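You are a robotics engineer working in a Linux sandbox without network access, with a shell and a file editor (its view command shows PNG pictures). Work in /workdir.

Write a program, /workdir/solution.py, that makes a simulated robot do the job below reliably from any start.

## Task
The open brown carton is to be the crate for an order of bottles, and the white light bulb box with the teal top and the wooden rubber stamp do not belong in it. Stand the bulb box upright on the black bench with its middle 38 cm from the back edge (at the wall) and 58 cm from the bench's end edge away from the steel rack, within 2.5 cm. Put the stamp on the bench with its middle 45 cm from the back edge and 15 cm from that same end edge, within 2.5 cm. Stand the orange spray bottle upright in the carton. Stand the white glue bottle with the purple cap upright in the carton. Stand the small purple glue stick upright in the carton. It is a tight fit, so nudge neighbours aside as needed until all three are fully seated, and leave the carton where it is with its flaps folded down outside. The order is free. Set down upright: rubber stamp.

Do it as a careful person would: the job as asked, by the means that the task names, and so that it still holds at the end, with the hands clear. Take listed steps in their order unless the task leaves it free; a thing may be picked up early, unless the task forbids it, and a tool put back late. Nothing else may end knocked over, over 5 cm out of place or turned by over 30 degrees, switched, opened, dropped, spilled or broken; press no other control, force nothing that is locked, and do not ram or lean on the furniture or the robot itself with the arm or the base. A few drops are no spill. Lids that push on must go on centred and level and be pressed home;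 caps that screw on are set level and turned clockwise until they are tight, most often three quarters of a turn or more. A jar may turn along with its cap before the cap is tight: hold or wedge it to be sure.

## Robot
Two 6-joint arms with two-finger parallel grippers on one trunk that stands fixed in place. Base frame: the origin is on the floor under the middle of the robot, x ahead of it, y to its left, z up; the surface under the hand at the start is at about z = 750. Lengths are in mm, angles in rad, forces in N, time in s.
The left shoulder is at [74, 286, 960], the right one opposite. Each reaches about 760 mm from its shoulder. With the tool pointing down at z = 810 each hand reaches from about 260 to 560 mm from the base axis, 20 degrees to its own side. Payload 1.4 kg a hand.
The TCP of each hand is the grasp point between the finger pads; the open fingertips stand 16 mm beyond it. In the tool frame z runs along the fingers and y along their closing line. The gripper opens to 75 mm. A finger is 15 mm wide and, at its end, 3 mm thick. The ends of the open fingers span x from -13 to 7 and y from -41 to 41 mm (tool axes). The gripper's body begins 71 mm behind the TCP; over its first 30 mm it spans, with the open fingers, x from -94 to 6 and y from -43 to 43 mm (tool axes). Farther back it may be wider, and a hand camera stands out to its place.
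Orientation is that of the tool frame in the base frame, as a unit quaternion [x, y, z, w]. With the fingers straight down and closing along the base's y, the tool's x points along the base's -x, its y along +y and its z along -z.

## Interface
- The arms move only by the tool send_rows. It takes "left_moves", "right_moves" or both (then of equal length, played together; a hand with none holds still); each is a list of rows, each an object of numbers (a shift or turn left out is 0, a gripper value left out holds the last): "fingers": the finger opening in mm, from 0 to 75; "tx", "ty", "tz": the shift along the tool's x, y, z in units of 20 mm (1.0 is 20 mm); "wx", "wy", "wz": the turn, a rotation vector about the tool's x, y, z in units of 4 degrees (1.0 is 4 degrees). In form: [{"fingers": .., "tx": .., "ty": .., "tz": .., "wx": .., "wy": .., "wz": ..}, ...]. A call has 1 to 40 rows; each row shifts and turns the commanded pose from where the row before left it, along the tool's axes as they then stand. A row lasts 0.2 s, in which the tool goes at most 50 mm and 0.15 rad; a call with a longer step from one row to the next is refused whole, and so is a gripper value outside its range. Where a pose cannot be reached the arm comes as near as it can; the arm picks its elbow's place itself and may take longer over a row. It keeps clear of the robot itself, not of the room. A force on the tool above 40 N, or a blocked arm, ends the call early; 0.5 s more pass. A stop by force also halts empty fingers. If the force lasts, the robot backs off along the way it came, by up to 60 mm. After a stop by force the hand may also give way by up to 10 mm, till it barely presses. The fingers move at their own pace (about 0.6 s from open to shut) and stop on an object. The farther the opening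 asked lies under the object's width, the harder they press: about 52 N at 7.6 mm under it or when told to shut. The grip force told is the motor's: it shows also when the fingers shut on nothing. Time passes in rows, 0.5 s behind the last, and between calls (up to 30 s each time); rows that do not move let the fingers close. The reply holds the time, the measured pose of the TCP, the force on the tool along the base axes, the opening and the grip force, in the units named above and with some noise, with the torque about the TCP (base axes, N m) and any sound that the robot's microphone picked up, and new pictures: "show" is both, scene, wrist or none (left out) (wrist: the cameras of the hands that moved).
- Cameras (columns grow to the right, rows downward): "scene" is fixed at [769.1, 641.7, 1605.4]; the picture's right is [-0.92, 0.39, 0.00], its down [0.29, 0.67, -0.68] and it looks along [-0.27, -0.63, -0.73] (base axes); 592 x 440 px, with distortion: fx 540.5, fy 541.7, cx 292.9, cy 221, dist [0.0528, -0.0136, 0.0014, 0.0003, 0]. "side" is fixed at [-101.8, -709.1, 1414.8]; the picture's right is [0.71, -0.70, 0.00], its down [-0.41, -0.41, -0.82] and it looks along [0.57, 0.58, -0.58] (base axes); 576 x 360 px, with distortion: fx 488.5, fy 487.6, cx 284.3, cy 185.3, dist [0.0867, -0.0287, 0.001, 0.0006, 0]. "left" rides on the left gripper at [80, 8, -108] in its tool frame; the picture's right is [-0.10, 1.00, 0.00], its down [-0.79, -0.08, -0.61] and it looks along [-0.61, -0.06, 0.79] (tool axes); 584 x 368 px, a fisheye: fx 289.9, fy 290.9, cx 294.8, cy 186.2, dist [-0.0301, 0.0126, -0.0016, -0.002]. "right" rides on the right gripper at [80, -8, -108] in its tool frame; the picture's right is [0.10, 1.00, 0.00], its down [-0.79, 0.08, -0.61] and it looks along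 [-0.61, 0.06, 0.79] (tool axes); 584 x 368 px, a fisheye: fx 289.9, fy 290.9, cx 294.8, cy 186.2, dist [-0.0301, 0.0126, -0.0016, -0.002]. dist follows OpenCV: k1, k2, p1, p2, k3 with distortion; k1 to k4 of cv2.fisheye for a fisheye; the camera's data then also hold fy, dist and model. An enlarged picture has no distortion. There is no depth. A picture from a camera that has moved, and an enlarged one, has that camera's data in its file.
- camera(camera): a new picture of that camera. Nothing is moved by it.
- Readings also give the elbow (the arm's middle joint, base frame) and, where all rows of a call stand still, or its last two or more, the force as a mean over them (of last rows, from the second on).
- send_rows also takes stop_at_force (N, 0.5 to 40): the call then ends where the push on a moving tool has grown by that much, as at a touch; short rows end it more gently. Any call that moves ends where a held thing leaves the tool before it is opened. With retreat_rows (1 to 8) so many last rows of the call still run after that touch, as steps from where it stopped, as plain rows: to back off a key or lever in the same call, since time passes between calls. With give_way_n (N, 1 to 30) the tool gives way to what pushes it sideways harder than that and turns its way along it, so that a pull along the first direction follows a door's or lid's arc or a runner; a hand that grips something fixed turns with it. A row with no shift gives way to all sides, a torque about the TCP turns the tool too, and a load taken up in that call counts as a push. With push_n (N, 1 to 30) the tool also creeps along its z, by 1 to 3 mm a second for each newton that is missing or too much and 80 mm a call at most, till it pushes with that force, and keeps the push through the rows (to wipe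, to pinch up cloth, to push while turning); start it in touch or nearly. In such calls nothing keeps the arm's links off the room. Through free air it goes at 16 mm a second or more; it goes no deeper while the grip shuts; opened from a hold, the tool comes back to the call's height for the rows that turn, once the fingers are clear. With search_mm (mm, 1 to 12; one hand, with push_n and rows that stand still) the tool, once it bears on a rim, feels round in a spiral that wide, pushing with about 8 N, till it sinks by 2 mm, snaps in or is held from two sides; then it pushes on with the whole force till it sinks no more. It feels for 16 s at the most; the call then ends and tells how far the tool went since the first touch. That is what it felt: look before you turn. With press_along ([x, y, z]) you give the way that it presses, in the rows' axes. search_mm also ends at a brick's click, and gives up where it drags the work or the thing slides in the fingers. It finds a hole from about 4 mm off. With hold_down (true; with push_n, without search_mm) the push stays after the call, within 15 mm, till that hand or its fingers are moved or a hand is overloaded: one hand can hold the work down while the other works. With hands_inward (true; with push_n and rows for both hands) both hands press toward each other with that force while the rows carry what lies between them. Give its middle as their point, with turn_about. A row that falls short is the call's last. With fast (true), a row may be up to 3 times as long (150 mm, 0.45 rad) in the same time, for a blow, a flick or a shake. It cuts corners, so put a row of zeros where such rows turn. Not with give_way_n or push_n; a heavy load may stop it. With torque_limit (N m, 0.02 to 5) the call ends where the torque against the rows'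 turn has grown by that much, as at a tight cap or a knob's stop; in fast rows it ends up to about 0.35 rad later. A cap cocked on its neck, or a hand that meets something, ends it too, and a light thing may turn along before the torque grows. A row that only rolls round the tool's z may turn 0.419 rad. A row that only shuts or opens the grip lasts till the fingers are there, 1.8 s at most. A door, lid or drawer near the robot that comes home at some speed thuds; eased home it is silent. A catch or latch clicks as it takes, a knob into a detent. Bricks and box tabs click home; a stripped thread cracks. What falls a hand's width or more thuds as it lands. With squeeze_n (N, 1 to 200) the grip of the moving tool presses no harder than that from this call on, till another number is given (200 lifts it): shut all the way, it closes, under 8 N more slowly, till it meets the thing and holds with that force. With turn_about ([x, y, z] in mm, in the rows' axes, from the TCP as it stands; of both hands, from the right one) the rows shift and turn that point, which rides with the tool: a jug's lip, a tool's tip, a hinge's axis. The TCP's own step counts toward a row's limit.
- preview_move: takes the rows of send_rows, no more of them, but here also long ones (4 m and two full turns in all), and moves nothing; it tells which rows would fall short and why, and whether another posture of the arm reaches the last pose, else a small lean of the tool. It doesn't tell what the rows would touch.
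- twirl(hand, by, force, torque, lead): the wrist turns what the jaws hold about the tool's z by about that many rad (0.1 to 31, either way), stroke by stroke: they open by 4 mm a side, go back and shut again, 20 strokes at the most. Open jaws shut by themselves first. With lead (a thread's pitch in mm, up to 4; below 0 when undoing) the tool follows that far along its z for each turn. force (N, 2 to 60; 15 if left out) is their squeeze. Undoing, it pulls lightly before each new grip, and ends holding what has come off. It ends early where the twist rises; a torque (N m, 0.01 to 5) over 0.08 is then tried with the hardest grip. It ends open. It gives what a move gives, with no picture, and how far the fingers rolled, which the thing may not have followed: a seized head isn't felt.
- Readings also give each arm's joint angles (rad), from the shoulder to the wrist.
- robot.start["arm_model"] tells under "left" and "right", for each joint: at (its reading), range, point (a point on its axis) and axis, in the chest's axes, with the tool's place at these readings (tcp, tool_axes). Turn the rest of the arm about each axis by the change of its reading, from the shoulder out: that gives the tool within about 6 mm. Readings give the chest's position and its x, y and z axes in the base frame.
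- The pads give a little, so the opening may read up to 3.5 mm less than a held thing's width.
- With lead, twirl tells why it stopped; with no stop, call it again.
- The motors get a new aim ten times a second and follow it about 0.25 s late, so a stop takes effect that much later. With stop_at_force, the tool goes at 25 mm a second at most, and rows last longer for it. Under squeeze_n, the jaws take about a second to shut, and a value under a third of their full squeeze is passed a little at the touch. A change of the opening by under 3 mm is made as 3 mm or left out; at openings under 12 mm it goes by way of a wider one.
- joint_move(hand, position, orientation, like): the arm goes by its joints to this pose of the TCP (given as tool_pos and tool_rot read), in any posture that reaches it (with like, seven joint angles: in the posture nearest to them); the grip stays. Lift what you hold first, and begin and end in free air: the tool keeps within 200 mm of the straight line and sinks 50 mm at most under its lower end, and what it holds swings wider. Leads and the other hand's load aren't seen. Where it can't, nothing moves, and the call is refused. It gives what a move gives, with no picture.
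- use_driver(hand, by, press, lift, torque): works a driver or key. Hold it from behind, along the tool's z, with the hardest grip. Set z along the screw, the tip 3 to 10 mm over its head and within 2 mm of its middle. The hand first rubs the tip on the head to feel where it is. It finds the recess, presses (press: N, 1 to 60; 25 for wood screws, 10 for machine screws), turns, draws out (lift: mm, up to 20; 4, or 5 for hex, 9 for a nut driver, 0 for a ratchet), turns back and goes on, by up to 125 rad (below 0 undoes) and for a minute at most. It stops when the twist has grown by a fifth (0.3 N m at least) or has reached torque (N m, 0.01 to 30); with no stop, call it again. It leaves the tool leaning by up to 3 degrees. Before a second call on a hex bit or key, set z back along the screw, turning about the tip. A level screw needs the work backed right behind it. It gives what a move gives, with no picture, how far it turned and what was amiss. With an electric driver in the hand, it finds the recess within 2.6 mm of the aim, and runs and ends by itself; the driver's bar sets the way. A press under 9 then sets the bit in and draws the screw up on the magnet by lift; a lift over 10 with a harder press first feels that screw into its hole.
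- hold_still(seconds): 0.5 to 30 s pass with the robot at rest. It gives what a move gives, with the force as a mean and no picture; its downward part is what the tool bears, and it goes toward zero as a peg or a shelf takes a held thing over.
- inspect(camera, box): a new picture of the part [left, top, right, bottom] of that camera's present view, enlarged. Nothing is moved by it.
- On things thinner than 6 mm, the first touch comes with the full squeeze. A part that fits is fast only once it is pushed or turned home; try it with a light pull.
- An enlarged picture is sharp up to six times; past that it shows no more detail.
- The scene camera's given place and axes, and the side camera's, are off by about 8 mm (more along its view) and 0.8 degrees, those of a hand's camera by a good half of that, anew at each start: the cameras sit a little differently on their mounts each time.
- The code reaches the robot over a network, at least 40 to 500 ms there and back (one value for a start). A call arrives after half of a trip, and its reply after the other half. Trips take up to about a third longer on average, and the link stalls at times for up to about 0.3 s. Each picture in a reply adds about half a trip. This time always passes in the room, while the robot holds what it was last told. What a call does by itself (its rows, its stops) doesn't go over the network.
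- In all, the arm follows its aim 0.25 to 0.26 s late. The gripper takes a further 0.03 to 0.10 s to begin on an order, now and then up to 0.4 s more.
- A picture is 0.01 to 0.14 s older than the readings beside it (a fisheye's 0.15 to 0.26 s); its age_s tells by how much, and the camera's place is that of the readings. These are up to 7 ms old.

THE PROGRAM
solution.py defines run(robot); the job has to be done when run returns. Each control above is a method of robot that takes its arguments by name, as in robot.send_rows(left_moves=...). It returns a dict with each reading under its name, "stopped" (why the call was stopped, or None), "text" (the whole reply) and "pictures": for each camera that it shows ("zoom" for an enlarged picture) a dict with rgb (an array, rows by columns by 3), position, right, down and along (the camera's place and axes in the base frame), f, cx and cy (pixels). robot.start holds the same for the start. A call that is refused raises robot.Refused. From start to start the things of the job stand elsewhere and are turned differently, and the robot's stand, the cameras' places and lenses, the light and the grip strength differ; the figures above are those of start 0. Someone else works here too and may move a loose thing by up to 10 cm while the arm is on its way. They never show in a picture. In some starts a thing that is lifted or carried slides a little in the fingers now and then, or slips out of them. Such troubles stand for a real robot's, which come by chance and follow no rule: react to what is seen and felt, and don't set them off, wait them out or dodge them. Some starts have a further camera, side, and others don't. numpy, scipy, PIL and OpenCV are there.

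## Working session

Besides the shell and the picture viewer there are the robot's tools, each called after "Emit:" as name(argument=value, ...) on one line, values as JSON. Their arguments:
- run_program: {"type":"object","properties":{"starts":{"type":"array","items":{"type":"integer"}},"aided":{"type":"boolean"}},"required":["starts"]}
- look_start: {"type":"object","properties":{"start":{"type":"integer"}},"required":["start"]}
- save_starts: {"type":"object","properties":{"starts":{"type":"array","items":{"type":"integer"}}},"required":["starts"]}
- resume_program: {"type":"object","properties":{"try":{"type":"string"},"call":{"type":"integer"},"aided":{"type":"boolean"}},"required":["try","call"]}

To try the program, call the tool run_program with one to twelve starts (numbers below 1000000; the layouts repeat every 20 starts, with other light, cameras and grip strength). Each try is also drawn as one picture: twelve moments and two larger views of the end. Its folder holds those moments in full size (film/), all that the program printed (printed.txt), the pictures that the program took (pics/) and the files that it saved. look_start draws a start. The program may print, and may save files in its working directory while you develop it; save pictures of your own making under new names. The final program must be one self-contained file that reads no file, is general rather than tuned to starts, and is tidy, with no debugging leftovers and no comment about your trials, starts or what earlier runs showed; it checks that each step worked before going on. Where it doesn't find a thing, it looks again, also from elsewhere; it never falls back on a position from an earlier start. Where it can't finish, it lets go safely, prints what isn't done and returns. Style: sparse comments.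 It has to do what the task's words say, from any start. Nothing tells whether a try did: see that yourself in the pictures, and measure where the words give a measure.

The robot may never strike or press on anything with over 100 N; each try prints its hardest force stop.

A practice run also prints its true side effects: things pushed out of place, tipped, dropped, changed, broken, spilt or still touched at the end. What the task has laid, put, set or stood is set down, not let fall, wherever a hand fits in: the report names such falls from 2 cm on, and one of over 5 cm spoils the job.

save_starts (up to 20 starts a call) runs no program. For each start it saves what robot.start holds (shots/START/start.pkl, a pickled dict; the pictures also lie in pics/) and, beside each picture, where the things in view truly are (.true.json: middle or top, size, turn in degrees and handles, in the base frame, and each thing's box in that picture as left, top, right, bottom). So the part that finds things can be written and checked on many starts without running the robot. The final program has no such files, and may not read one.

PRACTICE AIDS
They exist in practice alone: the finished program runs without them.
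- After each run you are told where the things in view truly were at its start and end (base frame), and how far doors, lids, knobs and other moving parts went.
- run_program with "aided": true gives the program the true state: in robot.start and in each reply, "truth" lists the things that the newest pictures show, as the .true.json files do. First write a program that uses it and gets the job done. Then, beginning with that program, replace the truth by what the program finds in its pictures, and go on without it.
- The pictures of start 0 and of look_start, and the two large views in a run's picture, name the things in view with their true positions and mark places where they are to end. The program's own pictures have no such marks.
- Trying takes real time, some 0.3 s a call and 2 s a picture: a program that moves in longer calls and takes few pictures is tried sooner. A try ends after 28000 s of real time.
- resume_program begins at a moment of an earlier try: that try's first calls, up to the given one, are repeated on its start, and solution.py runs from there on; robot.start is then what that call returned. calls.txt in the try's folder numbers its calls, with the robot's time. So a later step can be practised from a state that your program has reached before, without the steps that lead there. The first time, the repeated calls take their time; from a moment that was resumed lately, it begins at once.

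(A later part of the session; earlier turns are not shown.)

Emit:
run_program(starts=[330004,330012,330017,330021,330030], aided=true)

```text
start 330004: the program ran to its end; ended at 737 s after 387 calls; force stops 0; side effects: none; picture: runs/032_start330004/film.png
truly, at the start (base frame, mm): light bulb box middle [452.0, -28.0, 808.0], turned -90.0 degrees; black bench top top [760.0, -10.0, 750.0], turned -90.0 degrees; rubber stamp middle [501.0, 21.0, 792.0], turned -90.0 degrees; small spray bottle middle [453.0, 244.0, 862.0], turned 71.0 degrees; glue bottle middle [357.0, -296.0, 837.0], turned 138.0 degrees; glue stick middle [568.0, -132.0, 798.0], turned 86.0 degrees; small spray bottle trigger middle [443.0, 215.0, 930.0], turned to -0.0 degrees (shut 0.0, open 20.0); order carton front flap middle [414.0, -66.0, 843.0], turned to 255.0 degrees (shut 0.0, open 125.0); order carton left flap middle [439.0, 41.0, 846.0], turned to 255.0 degrees (shut 0.0, open 125.0); order carton right flap middle [521.0, -41.0, 846.0], turned to 255.0 degrees (shut 0.0, open 125.0); order carton middle [480.0, 0.0, 810.0], turned -45.0 degrees; order carton back flap middle [546.0, 66.0, 843.0], turned to 255.0 degrees (shut 0.0, open 125.0)
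truly, at the end (base frame, mm): light bulb box middle [675.0, -179.0, 805.0], turned -164.0 degrees; black bench top top [760.0, -10.0, 750.0], turned -90.0 degrees; rubber stamp middle [603.0, 249.0, 789.0], turned -92.0 degrees; small spray bottle middle [496.0, 23.0, 866.0], turned 0.0 degrees; glue bottle middle [445.0, -30.0, 841.0], turned 120.0 degrees; glue stick middle [497.0, -28.0, 802.0], turned 90.0 degrees; order carton front flap middle [414.0, -66.0, 843.0], turned to 255.0 degrees (shut 0.0, open 125.0); small spray bottle trigger middle [465.0, 23.0, 934.0], turned to -0.0 degrees (shut 0.0, open 20.0)
truly, parts that move: small spray bottle trigger turns from 0 (shut) to 20 (open) degrees: -0 at the start, -0 to -0 on the way, -0 at the end; order carton front flap turns from 0 (shut) to 125 (open) degrees: 255 at the start, 255 to 255 on the way, 255 at the end; order carton left flap turns from 0 (shut) to 125 (open) degrees: 255 at the start, 255 to 255 on the way, 255 at the end; order carton right flap turns from 0 (shut) to 125 (open) degrees: 255 at the start, 255 to 255 on the way, 255 at the end; order carton back flap turns from 0 (shut) to 125 (open) degrees: 255 at the start, 255 to 255 on the way, 255 at the end; tape dispenser hub spring slides from 0 (shut) to 3 (open) mm: 1.1 at the start, 1.1 to 1.1 on the way, 1.1 at the end; tape dispenser guard turns from 10 (shut) to 80 (open) degrees: 0 at the start, 0 to 0 on the way, 0 at the end
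Trouble: drill: dropped.
Trouble: the glue stick has moved.
Trouble: drill: dropped.
All done.
calls 387 pics 232 t 737 cpu 97

start 330012: the program ran to its end; ended at 772 s after 396 calls; force stops 0; side effects: none; picture: runs/032_start330012/film.png
truly, at the start (base frame, mm): light bulb box middle [402.0, -78.0, 808.0], turned -90.0 degrees; black bench top top [710.0, -60.0, 750.0], turned -90.0 degrees; rubber stamp middle [451.0, -29.0, 792.0], turned -90.0 degrees; small spray bottle middle [323.0, 241.0, 862.0], turned -103.0 degrees; glue bottle middle [434.0, -415.0, 837.0], turned -42.0 degrees; glue stick middle [510.0, -432.0, 798.0], turned -125.0 degrees; order carton left flap middle [389.0, -9.0, 846.0], turned to 255.0 degrees (shut 0.0, open 125.0); order carton front flap middle [364.0, -116.0, 843.0], turned to 255.0 degrees (shut 0.0, open 125.0); small spray bottle trigger middle [330.0, 271.0, 930.0], turned to -0.0 degrees (shut 0.0, open 20.0); order carton right flap middle [471.0, -91.0, 846.0], turned to 255.0 degrees (shut 0.0, open 125.0); order carton middle [430.0, -50.0, 810.0], turned -45.0 degrees; order carton back flap middle [496.0, 16.0, 843.0], turned to 255.0 degrees (shut 0.0, open 125.0); sponge middle [540.0, -515.0, 766.0]
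truly, at the end (base frame, mm): light bulb box middle [610.0, -229.0, 805.0], turned -164.0 degrees; black bench top top [710.0, -60.0, 750.0], turned -90.0 degrees; rubber stamp middle [544.0, 201.0, 789.0], turned -30.0 degrees; small spray bottle middle [465.0, -25.0, 866.0], turned -180.0 degrees; glue bottle middle [396.0, -81.0, 841.0], turned -59.0 degrees; glue stick middle [440.0, -74.0, 802.0], turned 146.0 degrees; order carton front flap middle [364.0, -116.0, 843.0], turned to 255.0 degrees (shut 0.0, open 125.0); order carton right flap middle [471.0, -91.0, 846.0], turned to 255.0 degrees (shut 0.0, open 125.0); small spray bottle trigger middle [496.0, -25.0, 934.0], turned to -0.0 degrees (shut 0.0, open 20.0); order carton left flap middle [389.0, -9.0, 846.0], turned to 255.0 degrees (shut 0.0, open 125.0)
truly, parts that move: order carton left flap turns from 0 (shut) to 125 (open) degrees: 255 at the start, 255 to 255 on the way, 255 at the end; order carton front flap turns from 0 (shut) to 125 (open) degrees: 255 at the start, 255 to 255 on the way, 255 at the end; small spray bottle trigger turns from 0 (shut) to 20 (open) degrees: -0 at the start, -0 to -0 on the way, -0 at the end; order carton right flap turns from 0 (shut) to 125 (open) degrees: 255 at the start, 255 to 255 on the way, 255 at the end; order carton back flap turns from 0 (shut) to 125 (open) degrees: 255 at the start, 255 to 255 on the way, 255 at the end; tape dispenser guard turns from 10 (shut) to 80 (open) degrees: 0 at the start, 0 to 0 on the way, 0 at the end; tape dispenser hub spring slides from 0 (shut) to 3 (open) mm: 1.1 at the start, 1.1 to 1.1 on the way, 1.1 at the end
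Trouble: drill: dropped.
Trouble: the glue bottle has moved.
Trouble: stopped in row 39 (right hand): the arm was blocked; the commanded pose is now the measured one.
All done.
calls 396 pics 242 t 772 cpu 94

start 330017: the program ran to its end; ended at 919 s after 491 calls; force stops 0; side effects: glue tipped; picture: runs/032_start330017/film.png
truly, at the start (base frame, mm): light bulb box middle [402.0, 22.0, 808.0], turned -90.0 degrees; black bench top top [710.0, 40.0, 750.0], turned -90.0 degrees; rubber stamp middle [451.0, 71.0, 792.0], turned -90.0 degrees; small spray bottle middle [369.0, 286.0, 862.0], turned 31.0 degrees; glue bottle middle [256.0, -130.0, 837.0], turned -112.0 degrees; glue stick middle [552.0, -146.0, 798.0], turned -103.0 degrees; small spray bottle trigger middle [342.0, 270.0, 930.0], turned to -0.0 degrees (shut 0.0, open 20.0); order carton left flap middle [389.0, 91.0, 846.0], turned to 255.0 degrees (shut 0.0, open 125.0); order carton front flap middle [364.0, -16.0, 843.0], turned to 255.0 degrees (shut 0.0, open 125.0); order carton back flap middle [496.0, 116.0, 843.0], turned to 255.0 degrees (shut 0.0, open 125.0); order carton middle [430.0, 50.0, 810.0], turned -45.0 degrees; order carton right flap middle [471.0, 9.0, 846.0], turned to 255.0 degrees (shut 0.0, open 125.0); sponge middle [540.0, -415.0, 766.0]
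truly, at the end (base frame, mm): light bulb box middle [618.0, -128.0, 805.0], turned -165.0 degrees; black bench top top [710.0, 40.0, 750.0], turned -90.0 degrees; rubber stamp middle [552.0, 302.0, 789.0], turned -15.0 degrees; small spray bottle middle [452.0, 79.0, 866.0], turned -16.0 degrees; glue bottle middle [220.0, -56.0, 771.0], turned -169.0 degrees; glue stick middle [444.0, 26.0, 802.0], turned 94.0 degrees; small spray bottle trigger middle [422.0, 88.0, 934.0], turned to -0.0 degrees (shut 0.0, open 20.0); order carton left flap middle [389.0, 91.0, 846.0], turned to 255.0 degrees (shut 0.0, open 125.0); order carton back flap middle [496.0, 116.0, 843.0], turned to 255.0 degrees (shut 0.0, open 125.0); order carton front flap middle [364.0, -16.0, 843.0], turned to 255.0 degrees (shut 0.0, open 125.0); sponge middle [540.0, -415.0, 766.0]; order carton middle [430.0, 50.0, 810.0], turned -45.0 degrees
truly, parts that move: small spray bottle trigger turns from 0 (shut) to 20 (open) degrees: -0 at the start, -0 to -0 on the way, -0 at the end; order carton left flap turns from 0 (shut) to 125 (open) degrees: 255 at the start, 255 to 255 on the way, 255 at the end; order carton front flap turns from 0 (shut) to 125 (open) degrees: 255 at the start, 255 to 255 on the way, 255 at the end; order carton back flap turns from 0 (shut) to 125 (open) degrees: 255 at the start, 255 to 255 on the way, 255 at the end; order carton right flap turns from 0 (shut) to 125 (open) degrees: 255 at the start, 255 to 255 on the way, 255 at the end; tape dispenser hub spring slides from 0 (shut) to 3 (open) mm: 1.1 at the start, 1.1 to 1.1 on the way, 1.1 at the end; tape dispenser guard turns from 10 (shut) to 80 (open) degrees: 0 at the start, 0 to 0 on the way, 0 at the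 end
Trouble: drill: dropped.
Trouble: drill: dropped.
Trouble: a pose was out of reach.
Trouble: a pose was out of reach.
Trouble: a pose was out of reach.
Trouble: a pose was out of reach.
Trouble: a pose was out of reach.
Trouble: a pose was out of reach.
Trouble: a pose was out of reach.
Not in place: glue bottle.
calls 491 pics 281 t 918 cpu 140

start 330021: the program ran to its end; ended at 879 s after 483 calls; force stops 0; side effects: none; picture: runs/032_start330021/film.png
truly, at the start (base frame, mm): light bulb box middle [402.0, 22.0, 808.0], turned -90.0 degrees; black bench top top [710.0, 40.0, 750.0], turned -90.0 degrees; rubber stamp middle [451.0, 71.0, 792.0], turned -90.0 degrees; small spray bottle middle [320.0, 239.0, 862.0], turned 166.0 degrees; order carton top [430.0, 50.0, 754.0], turned -45.0 degrees; glue bottle middle [376.0, -227.0, 837.0], turned -126.0 degrees; glue stick middle [478.0, -126.0, 798.0], turned -12.0 degrees; small spray bottle trigger middle [350.0, 232.0, 930.0], turned to -0.0 degrees (shut 0.0, open 20.0); order carton left flap middle [389.0, 91.0, 846.0], turned to 255.0 degrees (shut 0.0, open 125.0); order carton front flap middle [364.0, -16.0, 843.0], turned to 255.0 degrees (shut 0.0, open 125.0); order carton back flap middle [496.0, 116.0, 843.0], turned to 255.0 degrees (shut 0.0, open 125.0); order carton middle [430.0, 50.0, 810.0], turned -45.0 degrees; order carton right flap middle [471.0, 9.0, 846.0], turned to 255.0 degrees (shut 0.0, open 125.0); sponge middle [540.0, -415.0, 766.0]
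truly, at the end (base frame, mm): light bulb box middle [620.0, -128.0, 805.0], turned -164.0 degrees; black bench top top [710.0, 40.0, 750.0], turned -90.0 degrees; rubber stamp middle [555.0, 301.0, 789.0], turned -46.0 degrees; small spray bottle middle [411.0, 17.0, 866.0], turned 165.0 degrees; order carton top [430.0, 50.0, 754.0], turned -45.0 degrees; glue bottle middle [460.0, 80.0, 841.0], turned -59.0 degrees; glue stick middle [415.0, 70.0, 802.0], turned -21.0 degrees; order carton left flap middle [389.0, 91.0, 846.0], turned to 255.0 degrees (shut 0.0, open 125.0); order carton back flap middle [496.0, 116.0, 843.0], turned to 255.0 degrees (shut 0.0, open 125.0); order carton front flap middle [364.0, -16.0, 843.0], turned to 255.0 degrees (shut 0.0, open 125.0); small spray bottle trigger middle [440.0, 9.0, 934.0], turned to -0.0 degrees (shut 0.0, open 20.0); sponge middle [540.0, -415.0, 766.0]
truly, parts that move: small spray bottle trigger turns from 0 (shut) to 20 (open) degrees: -0 at the start, -0 to -0 on the way, -0 at the end; order carton left flap turns from 0 (shut) to 125 (open) degrees: 255 at the start, 255 to 255 on the way, 255 at the end; order carton front flap turns from 0 (shut) to 125 (open) degrees: 255 at the start, 255 to 255 on the way, 255 at the end; order carton back flap turns from 0 (shut) to 125 (open) degrees: 255 at the start, 255 to 255 on the way, 255 at the end; order carton right flap turns from 0 (shut) to 125 (open) degrees: 255 at the start, 255 to 255 on the way, 255 at the end; tape dispenser hub spring slides from 0 (shut) to 3 (open) mm: 1.1 at the start, 1.1 to 1.1 on the way, 1.1 at the end; tape dispenser guard turns from 10 (shut) to 80 (open) degrees: 0 at the start, 0 to 0 on the way, 0 at the end
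Trouble: drill: dropped.
Trouble: the bulb box has moved.
Trouble: a pose was out of reach.
Trouble: the glue bottle has moved.
Trouble: the spray bottle has moved.
All done.
calls 483 pics 294 t 879 cpu 163

start 330030: the program ran to its end; ended at 751 s after 427 calls; force stops 0; side effects: none; picture: runs/032_start330030/film.png
truly, at the start (base frame, mm): light bulb box middle [352.0, -28.0, 808.0], turned -90.0 degrees; black bench top top [660.0, -10.0, 750.0], turned -90.0 degrees; rubber stamp middle [401.0, 21.0, 792.0], turned -90.0 degrees; small spray bottle middle [368.0, 186.0, 862.0], turned 67.0 degrees; order carton top [380.0, 0.0, 754.0], turned -45.0 degrees; glue bottle middle [250.0, -317.0, 837.0], turned -136.0 degrees; glue stick middle [429.0, -303.0, 798.0], turned 31.0 degrees; order carton front flap middle [314.0, -66.0, 843.0], turned to 255.0 degrees (shut 0.0, open 125.0); order carton right flap middle [421.0, -41.0, 846.0], turned to 255.0 degrees (shut 0.0, open 125.0); order carton left flap middle [339.0, 41.0, 846.0], turned to 255.0 degrees (shut 0.0, open 125.0); small spray bottle trigger middle [356.0, 158.0, 930.0], turned to -0.0 degrees (shut 0.0, open 20.0); order carton middle [380.0, 0.0, 810.0], turned -45.0 degrees; order carton back flap middle [446.0, 66.0, 843.0], turned to 255.0 degrees (shut 0.0, open 125.0); sponge middle [490.0, -465.0, 766.0]
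truly, at the end (base frame, mm): light bulb box middle [565.0, -180.0, 805.0], turned -165.0 degrees; black bench top top [660.0, -10.0, 750.0], turned -90.0 degrees; rubber stamp middle [498.0, 249.0, 789.0], turned -76.0 degrees; small spray bottle middle [346.0, -24.0, 866.0], turned 0.0 degrees; order carton top [380.0, 0.0, 754.0], turned -45.0 degrees; glue bottle middle [418.0, 27.0, 841.0], turned -89.0 degrees; glue stick middle [370.0, 27.0, 802.0], turned 176.0 degrees; small spray bottle trigger middle [316.0, -24.0, 934.0], turned to -0.0 degrees (shut 0.0, open 20.0); order carton front flap middle [314.0, -66.0, 843.0], turned to 255.0 degrees (shut 0.0, open 125.0); sponge middle [490.0, -465.0, 766.0]; order carton left flap middle [339.0, 41.0, 846.0], turned to 255.0 degrees (shut 0.0, open 125.0); order carton right flap middle [421.0, -41.0, 846.0], turned to 255.0 degrees (shut 0.0, open 125.0); order carton back flap middle [446.0, 66.0, 843.0], turned to 255.0 degrees (shut 0.0, open 125.0)
truly, parts that move: order carton front flap turns from 0 (shut) to 125 (open) degrees: 255 at the start, 255 to 255 on the way, 255 at the end; order carton right flap turns from 0 (shut) to 125 (open) degrees: 255 at the start, 255 to 255 on the way, 255 at the end; order carton left flap turns from 0 (shut) to 125 (open) degrees: 255 at the start, 255 to 255 on the way, 255 at the end; small spray bottle trigger turns from 0 (shut) to 20 (open) degrees: -0 at the start, -0 to -0 on the way, -0 at the end; order carton back flap turns from 0 (shut) to 125 (open) degrees: 255 at the start, 255 to 255 on the way, 255 at the end; tape dispenser hub spring slides from 0 (shut) to 3 (open) mm: 1.1 at the start, 1.1 to 1.1 on the way, 1.1 at the end; tape dispenser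 guard turns from 10 (shut) to 80 (open) degrees: 0 at the start, 0 to 0 on the way, 0 at the end
Trouble: drill: dropped.
Trouble: drill: dropped.
Trouble: the spray bottle has moved.
All done.
calls 427 pics 261 t 750 cpu 133
```

```bash
cd /workdir && ls && wc -l parts/* && cat build.sh && cat dev/debug.py
```

```text
build.sh
dev
parts
parts_v1
parts_v2
parts_v3
parts_v4
parts_v5
parts_v6
pics
runs
shots
solution.py
start0
t.png
   145 parts/1_geometry.py
   192 parts/2_shapes.py
   219 parts/3_vision.py
   427 parts/4_world.py
   394 parts/5_planning.py
   119 parts/6_arm.py
   509 parts/7_job.py
  2005 total
#!/bin/sh
# ./build.sh      final program (lines that start with DEBUG are left out)
# ./build.sh dbg  practice program, also written to dev/sol.py
cd /workdir
{ cat parts/*.py; echo; echo "DEBUG = True"; } > dev/sol.py
if [ "$1" = dbg ]; then cat dev/sol.py dev/debug.py > solution.py
elif [ "$1" != lib ]; then cat parts/*.py | grep -v '^ *DEBUG and' > solution.py; fi

# ======== practice harness (measures only; the program never reads the truth) ========
import pickle, time, traceback, os
np.set_printoptions(precision=2, suppress=True, linewidth=170)
_NAMES = {'order carton': 'carton', 'light bulb box': 'box', 'rubber stamp': 'stamp', 'glue stick': 'stick',
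          'glue bottle': 'glue', 'small spray bottle': 'spray'}
_S = dict(truth={}, n=0, t=0.0, calls=0, pics=0, log=[], raw={})
_SAVE, _BUDGET, _NOSIDE = True, 560, 0
_out, _print = open('log.txt', 'w'), print


def print(*a, **k):
    _print(*a, file=_out, flush=True)
    if isinstance(a[0], str) and a[0].startswith(('All done', 'Not in', 'calls', 'Trouble', 'Traceback')):
        _print(str(a[0])[-110:], *a[1:])


def _true_poses(T):
    out = {}
    for t in T:
        n = _NAMES.get(t['name'])
        if not n or 'centre' not in t:
            continue
        _S['raw'][n] = t
        P = shift(t['centre'][0], t['centre'][1], t['foot_top_z'][0]) @ turn(Z, t['yaw'] * DEG + (np.pi / 2 if n == 'carton' else 0))
        out[n] = P @ shift(8.3) if n == 'spray' else P
    return out


class _Proxy:
    def __init__(self, robot):
        self._r, self.start, self.Refused = robot, robot.start, robot.Refused
        if 'scene' not in (robot.start.get('pictures') or {}) or 'right' not in robot.start['pictures']:
            self.start = dict(robot.hold_still(seconds=0.5), pictures={})
            for c in ('scene', 'right', 'left', 'side'):
                try:
                    self.start['pictures'][c] = robot.camera(camera=c)['pictures'][c]
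                except robot.Refused:
                    pass
        _S['truth'].update(_true_poses(robot.start.get('truth', [])))
        _S['first'] = dict(_S['raw'])
        if _NOSIDE and int(robot.start['pictures']['scene']['f'] * 10) % _NOSIDE == 0:
            self.start = dict(robot.start, pictures={k: v for k, v in robot.start['pictures'].items() if k != 'side'})
        print('   NOTE cameras', list(self.start['pictures']))

    def __getattr__(self, key):
        f = getattr(self._r, key)

        def call(**kw):
            if _S['pics'] > _BUDGET:
                raise RuntimeError('picture budget')
            r = f(**kw)
            _S['calls'] += 1
            _S['pics'] += len(r.get('pictures') or {})
            _S['t'] = r.get('t', _S['t'])
            _S['truth'].update(_true_poses(r.get('truth') or []))
            if 'sound' in r['text'].lower() or 'heard' in r['text'].lower():
                print('   SOUND', [l for l in r['text'].splitlines() if 'sound' in l.lower() or 'heard' in l.lower()])
            return r
        return call


def _draw(w, v):
    im = np.clip(v.image, 0, 255).astype(np.uint8).copy()
    B = w.scenery(v, v.pose if v.pose is not None else w.eye(v))
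    for i, n in enumerate(w.things):
        l = v.outline(B, i)
        if not len(l):
            continue
        noise = np.hypot(.5, .5 * v.focal[0] / l.depth)
        o, e = v.edges(l, 2 * noise)
        for p, a, b, s in zip(l.pixels, o, e, noise):
            c = (0, 255, 0) if b > .5 and abs(a) < 2.5 * s else (255, 0, 0) if b <= .5 else (255, 255, 0)
            cv2.circle(im, tuple(int(round(x)) for x in p * 16), 14, c, -1, cv2.LINE_AA, 4)
    return im


def _errors(job, names):
    T, W = _S['truth'], job.world.things
    if 'carton' not in T or 'carton' not in W:
        return ''
    off = (W['carton'] - T['carton'])[:3, 3] * [1, 1, 0]
    out = [f"carton@{T['carton'][:2, 3].round(1)} {heading(T['carton']) / DEG:.1f} off {off[:2].round(1)}"]
    for n in names:
        if n in T and n in W and n != 'carton':
            c = apply(W[n], np.array([[-8.3 * (n == 'spray'), 0, SOLIDS[n].centre[2]]]))[0]
            d = c - _S['raw'][n]['centre'] - off
            per = THINGS[n].period
            yaw = 0 if per == 1 else ((heading(W[n]) - heading(T[n])) / DEG + per / 2) % per - per / 2
            out.append(f"{n} {d.round(1)} y{yaw:.0f} l{lean(W[n]) / DEG:.1f}/{_S['raw'][n].get('tilt', '')}")
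    return ' | '.join(out)


_look = Job.look


def _look_dbg(self, hands=SIDES, at=None):
    before, hold = self.world.copy(), self.hold and dict(vars(self.hold), plan=None)
    views = _look(self, hands, at)
    _S['n'] += 1
    print(f"   #{_S['n']} call {_S['calls']} t={_S['t']:.0f}", _errors(self, [at] if at else list(self.world.things)))
    if _SAVE:
        ims = [_draw(self.world, v) for v in views[:4]]
        ims = [cv2.resize(i, None, fx=330 / i.shape[0], fy=330 / i.shape[0], interpolation=cv2.INTER_AREA) for i in ims]
        cv2.imwrite(f"look{_S['n']:03d}.jpg", np.hstack(ims)[..., ::-1], [cv2.IMWRITE_JPEG_QUALITY, 90])
        _S['log'].append(dict(n=_S['n'], state=before.state, cov=before.covariance, after=self.world.state, truth=dict(_S['raw']),
                              hold=hold, bench=self.world.bench, at=at, first=_S['first'],
                              views=[_pack(v) for v in views]))
    return views


def _pack(v):
    d = dict(vars(v))
    d['image'] = cv2.imencode('.png', np.clip(v.image, 0, 255).astype(np.uint8))[1]
    return d


_find_bench = World.find_bench


def _find_bench_dbg(self, views):
    b = _find_bench(self, views)
    _S['log'].append(dict(n=0, state=self.state, cov=self.covariance, truth=dict(_S['raw']), views=[_pack(v) for v in views]))
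    return b


World.find_bench = _find_bench_dbg
Job.look = _look_dbg
_run = run


def run(robot):
    t0 = time.process_time()
    try:
        _run(_Proxy(robot))
    except Exception:
        print(traceback.format_exc())
    if _SAVE:
        pickle.dump(_S['log'], open('log.pkl', 'wb'))
    print(f"calls {_S['calls']} pics {_S['pics']} t {_S['t']:.0f} cpu {time.process_time() - t0:.0f}")


def log_move(arm, path, distance, learn):
    _S.setdefault('moves', []).append(dict(hand=arm.hand, call=_S['calls'], start=path[0], aim=arm.aim, command=arm.command, joints=arm.joints,
                                           drag=arm.drag, bias=arm.bias, friction=arm.friction, weight=arm.weight, distance=distance, learn=learn))
    pickle.dump(_S['moves'], open('moves.pkl', 'wb'))


# ---- dev-only drills: tip a thing over by hand, or make the belief wrong
_DRILL = True
_lift_clear, _survey = Job.lift_clear, Job.survey


def _drills(job):
    if 'drills' not in _S:
        rng = np.random.default_rng(int(job.robot.start['pictures']['scene']['f'] * 100))
        _S['rng'] = rng
        names = list(rng.permutation(['stamp', 'stick', 'glue', 'spray', 'box']))
        _S['drills'] = dict(tip=names[:2], move=names[2:4]) if _DRILL else dict(tip=[], move=[])
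        print('   NOTE drills', _S['drills'])
    return _S['drills']


def _lift_clear_dbg(self):
    _lift_clear(self)
    hold = self.hold
    if hold.name not in _drills(self)['tip']:
        return
    _S['drills']['tip'].remove(hold.name)
    w, rng, arm = self.world, _S['rng'], self.arms[hold.hand]
    pl = self.planner(hold.hand, hold.name)
    home = hold.plan.leave.pose if hold.name in GOALS else hold.plan.take.pose
    for k in range(400):
        a = rng.uniform(0, 6.3)
        P = nudge(shift(*rng.normal(0, 5 + k / 4, 2), 0) @ home, [0, 0, 0, np.cos(a) * .75, np.sin(a) * .75, 0])
        P = shift(z=BENCH_Z + 25 - bottom_of(hold.name, P)) @ P
        J = w.joints(hold.hand, P @ hold.grip)
        if joint_room(J) > .15 and P[0, 3] > w.bench[0, 3] - 670 - (hold.name not in GOALS) * 80 and joint_room(w.joints(hold.hand, P @ hold.grip @ shift(z=-60))) > .05 and pl.transit_gap(J[None], 60, hold.grip)[0] > 18:
            break
    else:
        return print('   NOTE no drill pose')
    self.travel(hold.hand, J)
    print('   NOTE tipping', hold.name, P[:3, 3].round())
    try:
        arm.set_fingers(75, 75, 75, 75, 75)
    except Trouble:
        pass
    arm.bear(0.0)
    up = w.joints(hold.hand, nudge(self.tool(hold.hand), np.array([[*(-self.tool(hold.hand)[:3, 2] * d + [0, 0, d * .3]), 0, 0, 0] for d in (25, 50, 75)])))
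    arm.follow(up[joint_room(up) > 0], 14)
    arm.set_fingers(0, 0, 0, 0, 0, 0)
    w.add(hold.name, shift(*P[:2, 3], BENCH_Z + 30), HELD)
    raise Trouble('drill: dropped')


def _survey_dbg(self):
    _survey(self)
    w = self.world
    todo = [n for n in self.undone() if n not in self.missing]
    if todo and todo[0] in _drills(self)['move'] and not w.packed(todo[0]) and not any(w.packed(n) for n in GOALS):
        n, rng = todo[0], _S['rng']
        _S['drills']['move'].remove(n)
        for k in range(100):
            a, r = rng.uniform(0, 6.3), rng.uniform(30, 100)
            P = shift(r * np.cos(a), r * np.sin(a)) @ w.state[n] @ turn(Z, rng.uniform(-.6, .6))
            if gap_to(self.planner('left', n).things + [(CARTON_FILLED, w.state['carton'])], SOLIDS[n], P[None], 8)[0] > 30:
                w.state[n] = P
                return print('   NOTE belief moved', n, round(r))


Job.lift_clear, Job.survey = _lift_clear_dbg, _survey_dbg


def crashed():
    print(traceback.format_exc())
    if _S['pics'] > _BUDGET:
        raise RuntimeError('picture budget')


_FORCE = False
_needs = Job.needs_new_grip


def _needs_dbg(self):
    global SLIDE
    real = _needs(self)
    if real:
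        print('   NOTE real slide', self.hold.name)
    if _FORCE and self.attempts[self.hold.name] == 1 and self.hold.name in ('glue', 'spray'):
        SLIDE, keep = 60.0, SLIDE
        real, SLIDE = _needs(self), keep
    return real


Job.needs_new_grip = _needs_dbg
```

```bash
cd /workdir && tail -c 9000 runs/032_start330017/log.txt
```

```text
ue': 0.87, 'spray': 0.92}
   #57 call 331 t=617 carton@[430.  50.] 45.0 off [1.2 3.2] | glue [-0.4 -0.2 -0.4] y-0 l90.0/90
   STOP None ["left hand out of reach, approached as far as the arm can: row 3 (row 3: the arm would meet the robot's body; short by 4.0 mm and 0.0 rad)"] 43.8
Trouble: a pose was out of reach.
   look ['scene', 'side', 'left', 'right'] {'carton': 0.88, 'box': 0.93, 'stamp': 0.96, 'stick': 0.91, 'glue': 0.82, 'spray': 0.86}
   #58 call 339 t=633 carton@[430.  50.] 45.0 off [1.4 2.7] | box [ 0.6 -0.7 -0.1] y-0 l0.1/0 | stamp [-1.1  0.8 -0.8] y0 l0.3/0 | stick [ 0.   0.5 -0.1] y0 l0.1/0 | glue [-0.2  0.4 -0.3] y-0 l90.0/90 | spray [-0.7  0.1  0.3] y0 l0.3/0
PLAN glue left  3.0 2.1 tilt 50 [ -1.   4. 144.] [400.  22. 753.] 0
   look ['scene', 'side', 'left'] {'carton': 0.88, 'box': 0.84, 'stick': 0.93, 'glue': 0.89, 'spray': 0.92}
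   #59 call 345 t=648 carton@[430.  50.] 45.0 off [1.3 3.1] | glue [-0.3 -0.2 -0.3] y-0 l90.0/90
   glide miss [1.6 0.1 0.1] bias [-1.3   0.55  0.39  0.04  0.82 -1.56]
   look ['scene', 'side', 'left'] {'carton': 0.9, 'box': 0.87, 'stick': 0.94, 'glue': 0.88, 'spray': 0.92}
   #60 call 350 t=655 carton@[430.  50.] 45.0 off [1.4 3.3] | glue [-0.3 -0.1 -0.3] y-0 l90.0/90
   STOP None ["left hand out of reach, approached as far as the arm can: row 9 (row 9: the arm would meet the robot's body; short by 4.0 mm and 0.0 rad)"] 43.8
Trouble: a pose was out of reach.
   look ['scene', 'side', 'left', 'right'] {'carton': 0.86, 'box': 0.92, 'stamp': 0.97, 'stick': 0.9, 'glue': 0.84, 'spray': 0.87}
   #61 call 358 t=674 carton@[430.  50.] 45.0 off [1.5 2.7] | box [ 0.6 -0.7 -0.1] y-0 l0.1/0 | stamp [-1.2  0.8 -0.8] y1 l0.3/0 | stick [ 0.   0.6 -0.1] y0 l0.1/0 | glue [-0.3  0.5 -0.3] y-0 l90.0/90 | spray [-0.7  0.2  0.4] y0 l0.3/0
PLAN glue left  3.0 2.1 tilt 50 [ -1.   4. 144.] [400.  21. 753.] 0
   look ['scene', 'side', 'left'] {'carton': 0.88, 'box': 0.84, 'stick': 0.94, 'glue': 0.89, 'spray': 0.92}
   #62 call 364 t=690 carton@[430.  50.] 45.0 off [1.3 3. ] | glue [-0.3 -0.1 -0.3] y-0 l90.0/90
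   glide miss [ 0.2 -2.   0.6] bias [-1.41  0.86  1.99 -1.43  0.18 -1.19]
   look ['scene', 'side', 'left'] {'carton': 0.89, 'box': 0.88, 'stick': 0.94, 'glue': 0.86, 'spray': 0.92}
   #63 call 369 t=698 carton@[430.  50.] 45.0 off [1.2 3.2] | glue [-0.3 -0.1 -0.3] y-0 l90.0/90
   STOP None ["left hand out of reach, approached as far as the arm can: row 2 (row 2: the arm would meet the robot's body; short by 3.0 mm and 0.0 rad)"] 43.8
Trouble: a pose was out of reach.
   look ['scene', 'side', 'left', 'right'] {'carton': 0.87, 'box': 0.93, 'stamp': 0.95, 'stick': 0.9, 'glue': 0.83, 'spray': 0.87}
   #64 call 378 t=719 carton@[430.  50.] 45.0 off [1.4 2.7] | box [ 0.6 -0.7 -0.1] y-0 l0.1/0 | stamp [-1.1  0.7 -0.8] y1 l0.3/0 | stick [-0.   0.5 -0.1] y0 l0.1/0 | glue [-0.2  0.4 -0.2] y-0 l90.0/90 | spray [-0.6  0.3  0.4] y-0 l0.3/0
PLAN glue left  3.0 2.1 tilt 50 [ -1.   4. 144.] [400.  22. 753.] 0
   look ['scene', 'side', 'left'] {'carton': 0.87, 'box': 0.86, 'stick': 0.93, 'glue': 0.9, 'spray': 0.92}
   #65 call 384 t=734 carton@[430.  50.] 45.0 off [1.3 3. ] | glue [-0.3 -0.  -0.2] y-0 l90.0/90
   glide miss [ 0.5 -0.4  0.1] bias [-1.97  1.73  1.41 -2.   -1.04 -0.8 ]
   look ['scene', 'side', 'left'] {'carton': 0.89, 'box': 0.89, 'stick': 0.94, 'glue': 0.88, 'spray': 0.92}
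   #66 call 389 t=742 carton@[430.  50.] 45.0 off [1.2 3.2] | glue [-0.3 -0.1 -0.3] y-0 l90.0/90
   STOP None ["left hand out of reach, approached as far as the arm can: row 2 (row 2: the arm would meet the robot's body; short by 4.0 mm and 0.0 rad)"] 43.8
Trouble: a pose was out of reach.
   look ['scene', 'side', 'left', 'right'] {'carton': 0.88, 'box': 0.92, 'stamp': 0.97, 'stick': 0.91, 'glue': 0.82, 'spray': 0.87}
   #67 call 397 t=758 carton@[430.  50.] 45.0 off [1.4 2.7] | box [ 0.6 -0.6 -0.1] y-0 l0.1/0 | stamp [-1.1  0.8 -0.8] y1 l0.3/0 | stick [-0.   0.5 -0.1] y0 l0.1/0 | glue [-0.3  0.5 -0.2] y-0 l90.0/90 | spray [-0.6  0.3  0.4] y0 l0.3/0
PLAN glue left  3.0 2.1 tilt 50 [ -1.   4. 144.] [400.  21. 753.] 0
   look ['scene', 'side', 'left'] {'carton': 0.88, 'box': 0.86, 'stick': 0.93, 'glue': 0.86, 'spray': 0.92}
   #68 call 403 t=772 carton@[430.  50.] 45.0 off [1.3 3. ] | glue [-0.3 -0.2 -0.2] y-0 l90.0/90
   STOP None ["left hand out of reach, approached as far as the arm can: row 17 (row 17: the arm would meet the robot's body; short by 5.0 mm and 0.0 rad)"] 43.8
Trouble: a pose was out of reach.
   look ['scene', 'side', 'left', 'right'] {'carton': 0.86, 'box': 0.92, 'stamp': 0.95, 'stick': 0.9, 'glue': 0.82, 'spray': 0.87}
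   #69 call 411 t=791 carton@[430.  50.] 45.0 off [1.4 2.6] | box [ 0.5 -0.7 -0.1] y-0 l0.1/0 | stamp [-1.1  0.8 -0.8] y1 l0.3/0 | stick [ 0.   0.5 -0.1] y0 l0.1/0 | glue [-0.2  0.4 -0.2] y-0 l90.0/90 | spray [-0.5  0.3  0.4] y-0 l0.3/0
PLAN glue left  2.9 2.2 tilt 50 [ -1.   4. 144.] [398.  19. 753.] 0
   look ['scene', 'side', 'left'] {'carton': 0.88, 'box': 0.84, 'stick': 0.93, 'glue': 0.87, 'spray': 0.93}
   #70 call 417 t=807 carton@[430.  50.] 45.0 off [1.3 3. ] | glue [-0.3 -0.  -0.2] y-1 l90.0/90
   glide miss [ 0.3  0.7 -1.3] bias [-2.    0.29  0.66  0.06 -0.46 -2.  ]
   look ['scene', 'side', 'left'] {'carton': 0.9, 'box': 0.88, 'stick': 0.94, 'glue': 0.88, 'spray': 0.92}
   #71 call 421 t=813 carton@[430.  50.] 45.0 off [1.3 3.2] | glue [-0.4 -0.  -0.2] y-0 l90.0/90
   STOP None ["left hand out of reach, approached as far as the arm can: row 5 (row 5: the arm would meet the robot's body; short by 4.0 mm and 0.0 rad)"] 43.8
Trouble: a pose was out of reach.
   look ['scene', 'side', 'left', 'right'] {'carton': 0.89, 'box': 0.92, 'stamp': 0.96, 'stick': 0.9, 'glue': 0.82, 'spray': 0.87}
   #72 call 429 t=830 carton@[430.  50.] 45.0 off [1.4 2.6] | box [ 0.5 -0.6 -0.1] y-0 l0.1/0 | stamp [-1.1  0.9 -0.8] y0 l0.4/0 | stick [-0.   0.6 -0.1] y0 l0.1/0 | glue [-0.2  0.5 -0.2] y-1 l90.0/90 | spray [-0.5  0.4  0.5] y-0 l0.3/0
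PLAN spray left  0.3 2.2 tilt 35 [  0.   0. 209.] [460.  81. 753.] 0
   look ['scene', 'side', 'left'] {'carton': 0.86, 'box': 0.89, 'stamp': 0.91, 'stick': 0.94, 'glue': 0.81, 'spray': 0.95}
   #73 call 434 t=840 carton@[430.  50.] 45.0 off [1.4 3. ] | spray [-0.6 -0.4  0.5] y0 l0.3/0
   glide miss [ 0.1 -1.9 -2.9] bias [-0.91 -0.53  1.61 -1.08  0.34 -0.99]
   look ['scene', 'side', 'left'] {'carton': 0.87, 'box': 0.89, 'stamp': 0.93, 'stick': 0.94, 'glue': 0.8, 'spray': 0.94}
   #74 call 438 t=844 carton@[430.  50.] 45.0 off [1.4 3.1] | spray [-0.6 -0.4  0.5] y0 l0.3/0
   glide miss [0.4 0.8 3.2] bias [-0.94 -0.71  1.41 -0.9   0.47 -0.9 ]
   look ['scene', 'side', 'left'] {'carton': 0.87, 'box': 0.86, 'stamp': 0.93, 'stick': 0.91, 'glue': 0.73, 'spray': 0.87}
   #75 call 442 t=848 carton@[430.  50.] 45.0 off [1.3 3.1] | spray [-0.5 -0.4  0.4] y0 l0.3/0
   shut 23.8
   look ['scene', 'side', 'left'] {'carton': 0.84, 'box': 0.89, 'stamp': 0.93, 'stick': 0.91, 'glue': 0.85}
   held 0.89
   #76 call 448 t=856 carton@[430.  50.] 45.0 off [1.3 3.2] | spray [0.5 0.2 0.1] y-0 l0.7/1
   look ['scene', 'side', 'left'] {'carton': 0.81, 'box': 0.93, 'stick': 0.79, 'glue': 0.87}
   held 0.93
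   #77 call 453 t=870 carton@[430.  50.] 45.0 off [1.2 3. ] | spray [ 1.2 -0.9 -1.1] y1 l1.2/1
   glide miss [-4.   2.9 -7.2] bias [-0.32 -1.8   2.   -1.32  0.71 -0.55]
   look ['scene', 'side', 'left'] {'carton': 0.81, 'box': 0.93, 'stick': 0.79, 'glue': 0.87}
   held 0.92
   #78 call 461 t=879 carton@[430.  50.] 45.0 off [1.2 3. ] | spray [ 1.4  0.  -1.1] y1 l1.2/1
   glide miss [-1.5  0.5 -4.5] bias [-0.5  -1.12  2.   -0.81  0.49 -0.72]
   look ['scene', 'side', 'left'] {'carton': 0.87, 'box': 0.94, 'stamp': 0.86, 'glue': 0.88}
   held 0.91
   #79 call 469 t=890 carton@[430.  50.] 45.0 off [1.2 3. ] | spray [ 0.5  0.6 -1. ] y1 l0.5/1
   glide miss [0.1 0.1 0.7] bias [-0.59 -1.23  1.9  -0.67  0.49 -0.67]
   look ['scene', 'side', 'left'] {'carton': 0.89, 'box': 0.94, 'stamp': 0.93, 'stick': 0.87, 'glue': 0.88}
   held 0.88
   #80 call 475 t=897 carton@[430.  50.] 45.0 off [1.2 3.2] | spray [ 0.9  0.9 -0.6] y1 l0.1/0
   look ['scene', 'side', 'left'] {'carton': 0.87, 'box': 0.93, 'stamp': 0.92, 'stick': 0.93, 'glue': 0.88}
   held 0.88
   #81 call 480 t=902 carton@[430.  50.] 45.0 off [1.2 3.2] | spray [-0.1  0.1 -1.1] y1 l0.2/0
   down [ 1.  -1.6 -0.1] -0.4 0.4
   look ['scene', 'side', 'left'] {'carton': 0.89, 'box': 0.94, 'stamp': 0.95, 'stick': 0.84, 'glue': 0.88, 'spray': 0.93}
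   #82 call 486 t=909 carton@[430.  50.] 45.0 off [1.  3.2] | spray [ 0.3  0.2 -0.9] y1 l0.1/0
   look ['scene', 'side', 'left', 'right'] {'carton': 0.87, 'box': 0.91, 'stamp': 0.97, 'stick': 0.86, 'glue': 0.79, 'spray': 0.86}
   #83 call 491 t=918 carton@[430.  50.] 45.0 off [1.3 2.9] | box [ 0.7 -0.6 -0.2] y-0 l0.1/0 | stamp [-1.1  0.4 -0.8] y-0 l0.4/0 | stick [-0.   0.8 -0. ] y0 l0.1/0 | glue [-0.1  0.3 -0.1] y-0 l90.0/90 | spray [-0.   0.4 -0.9] y1 l0.1/0
Not in place: glue bottle.
calls 491 pics 281 t 918 cpu 140
```

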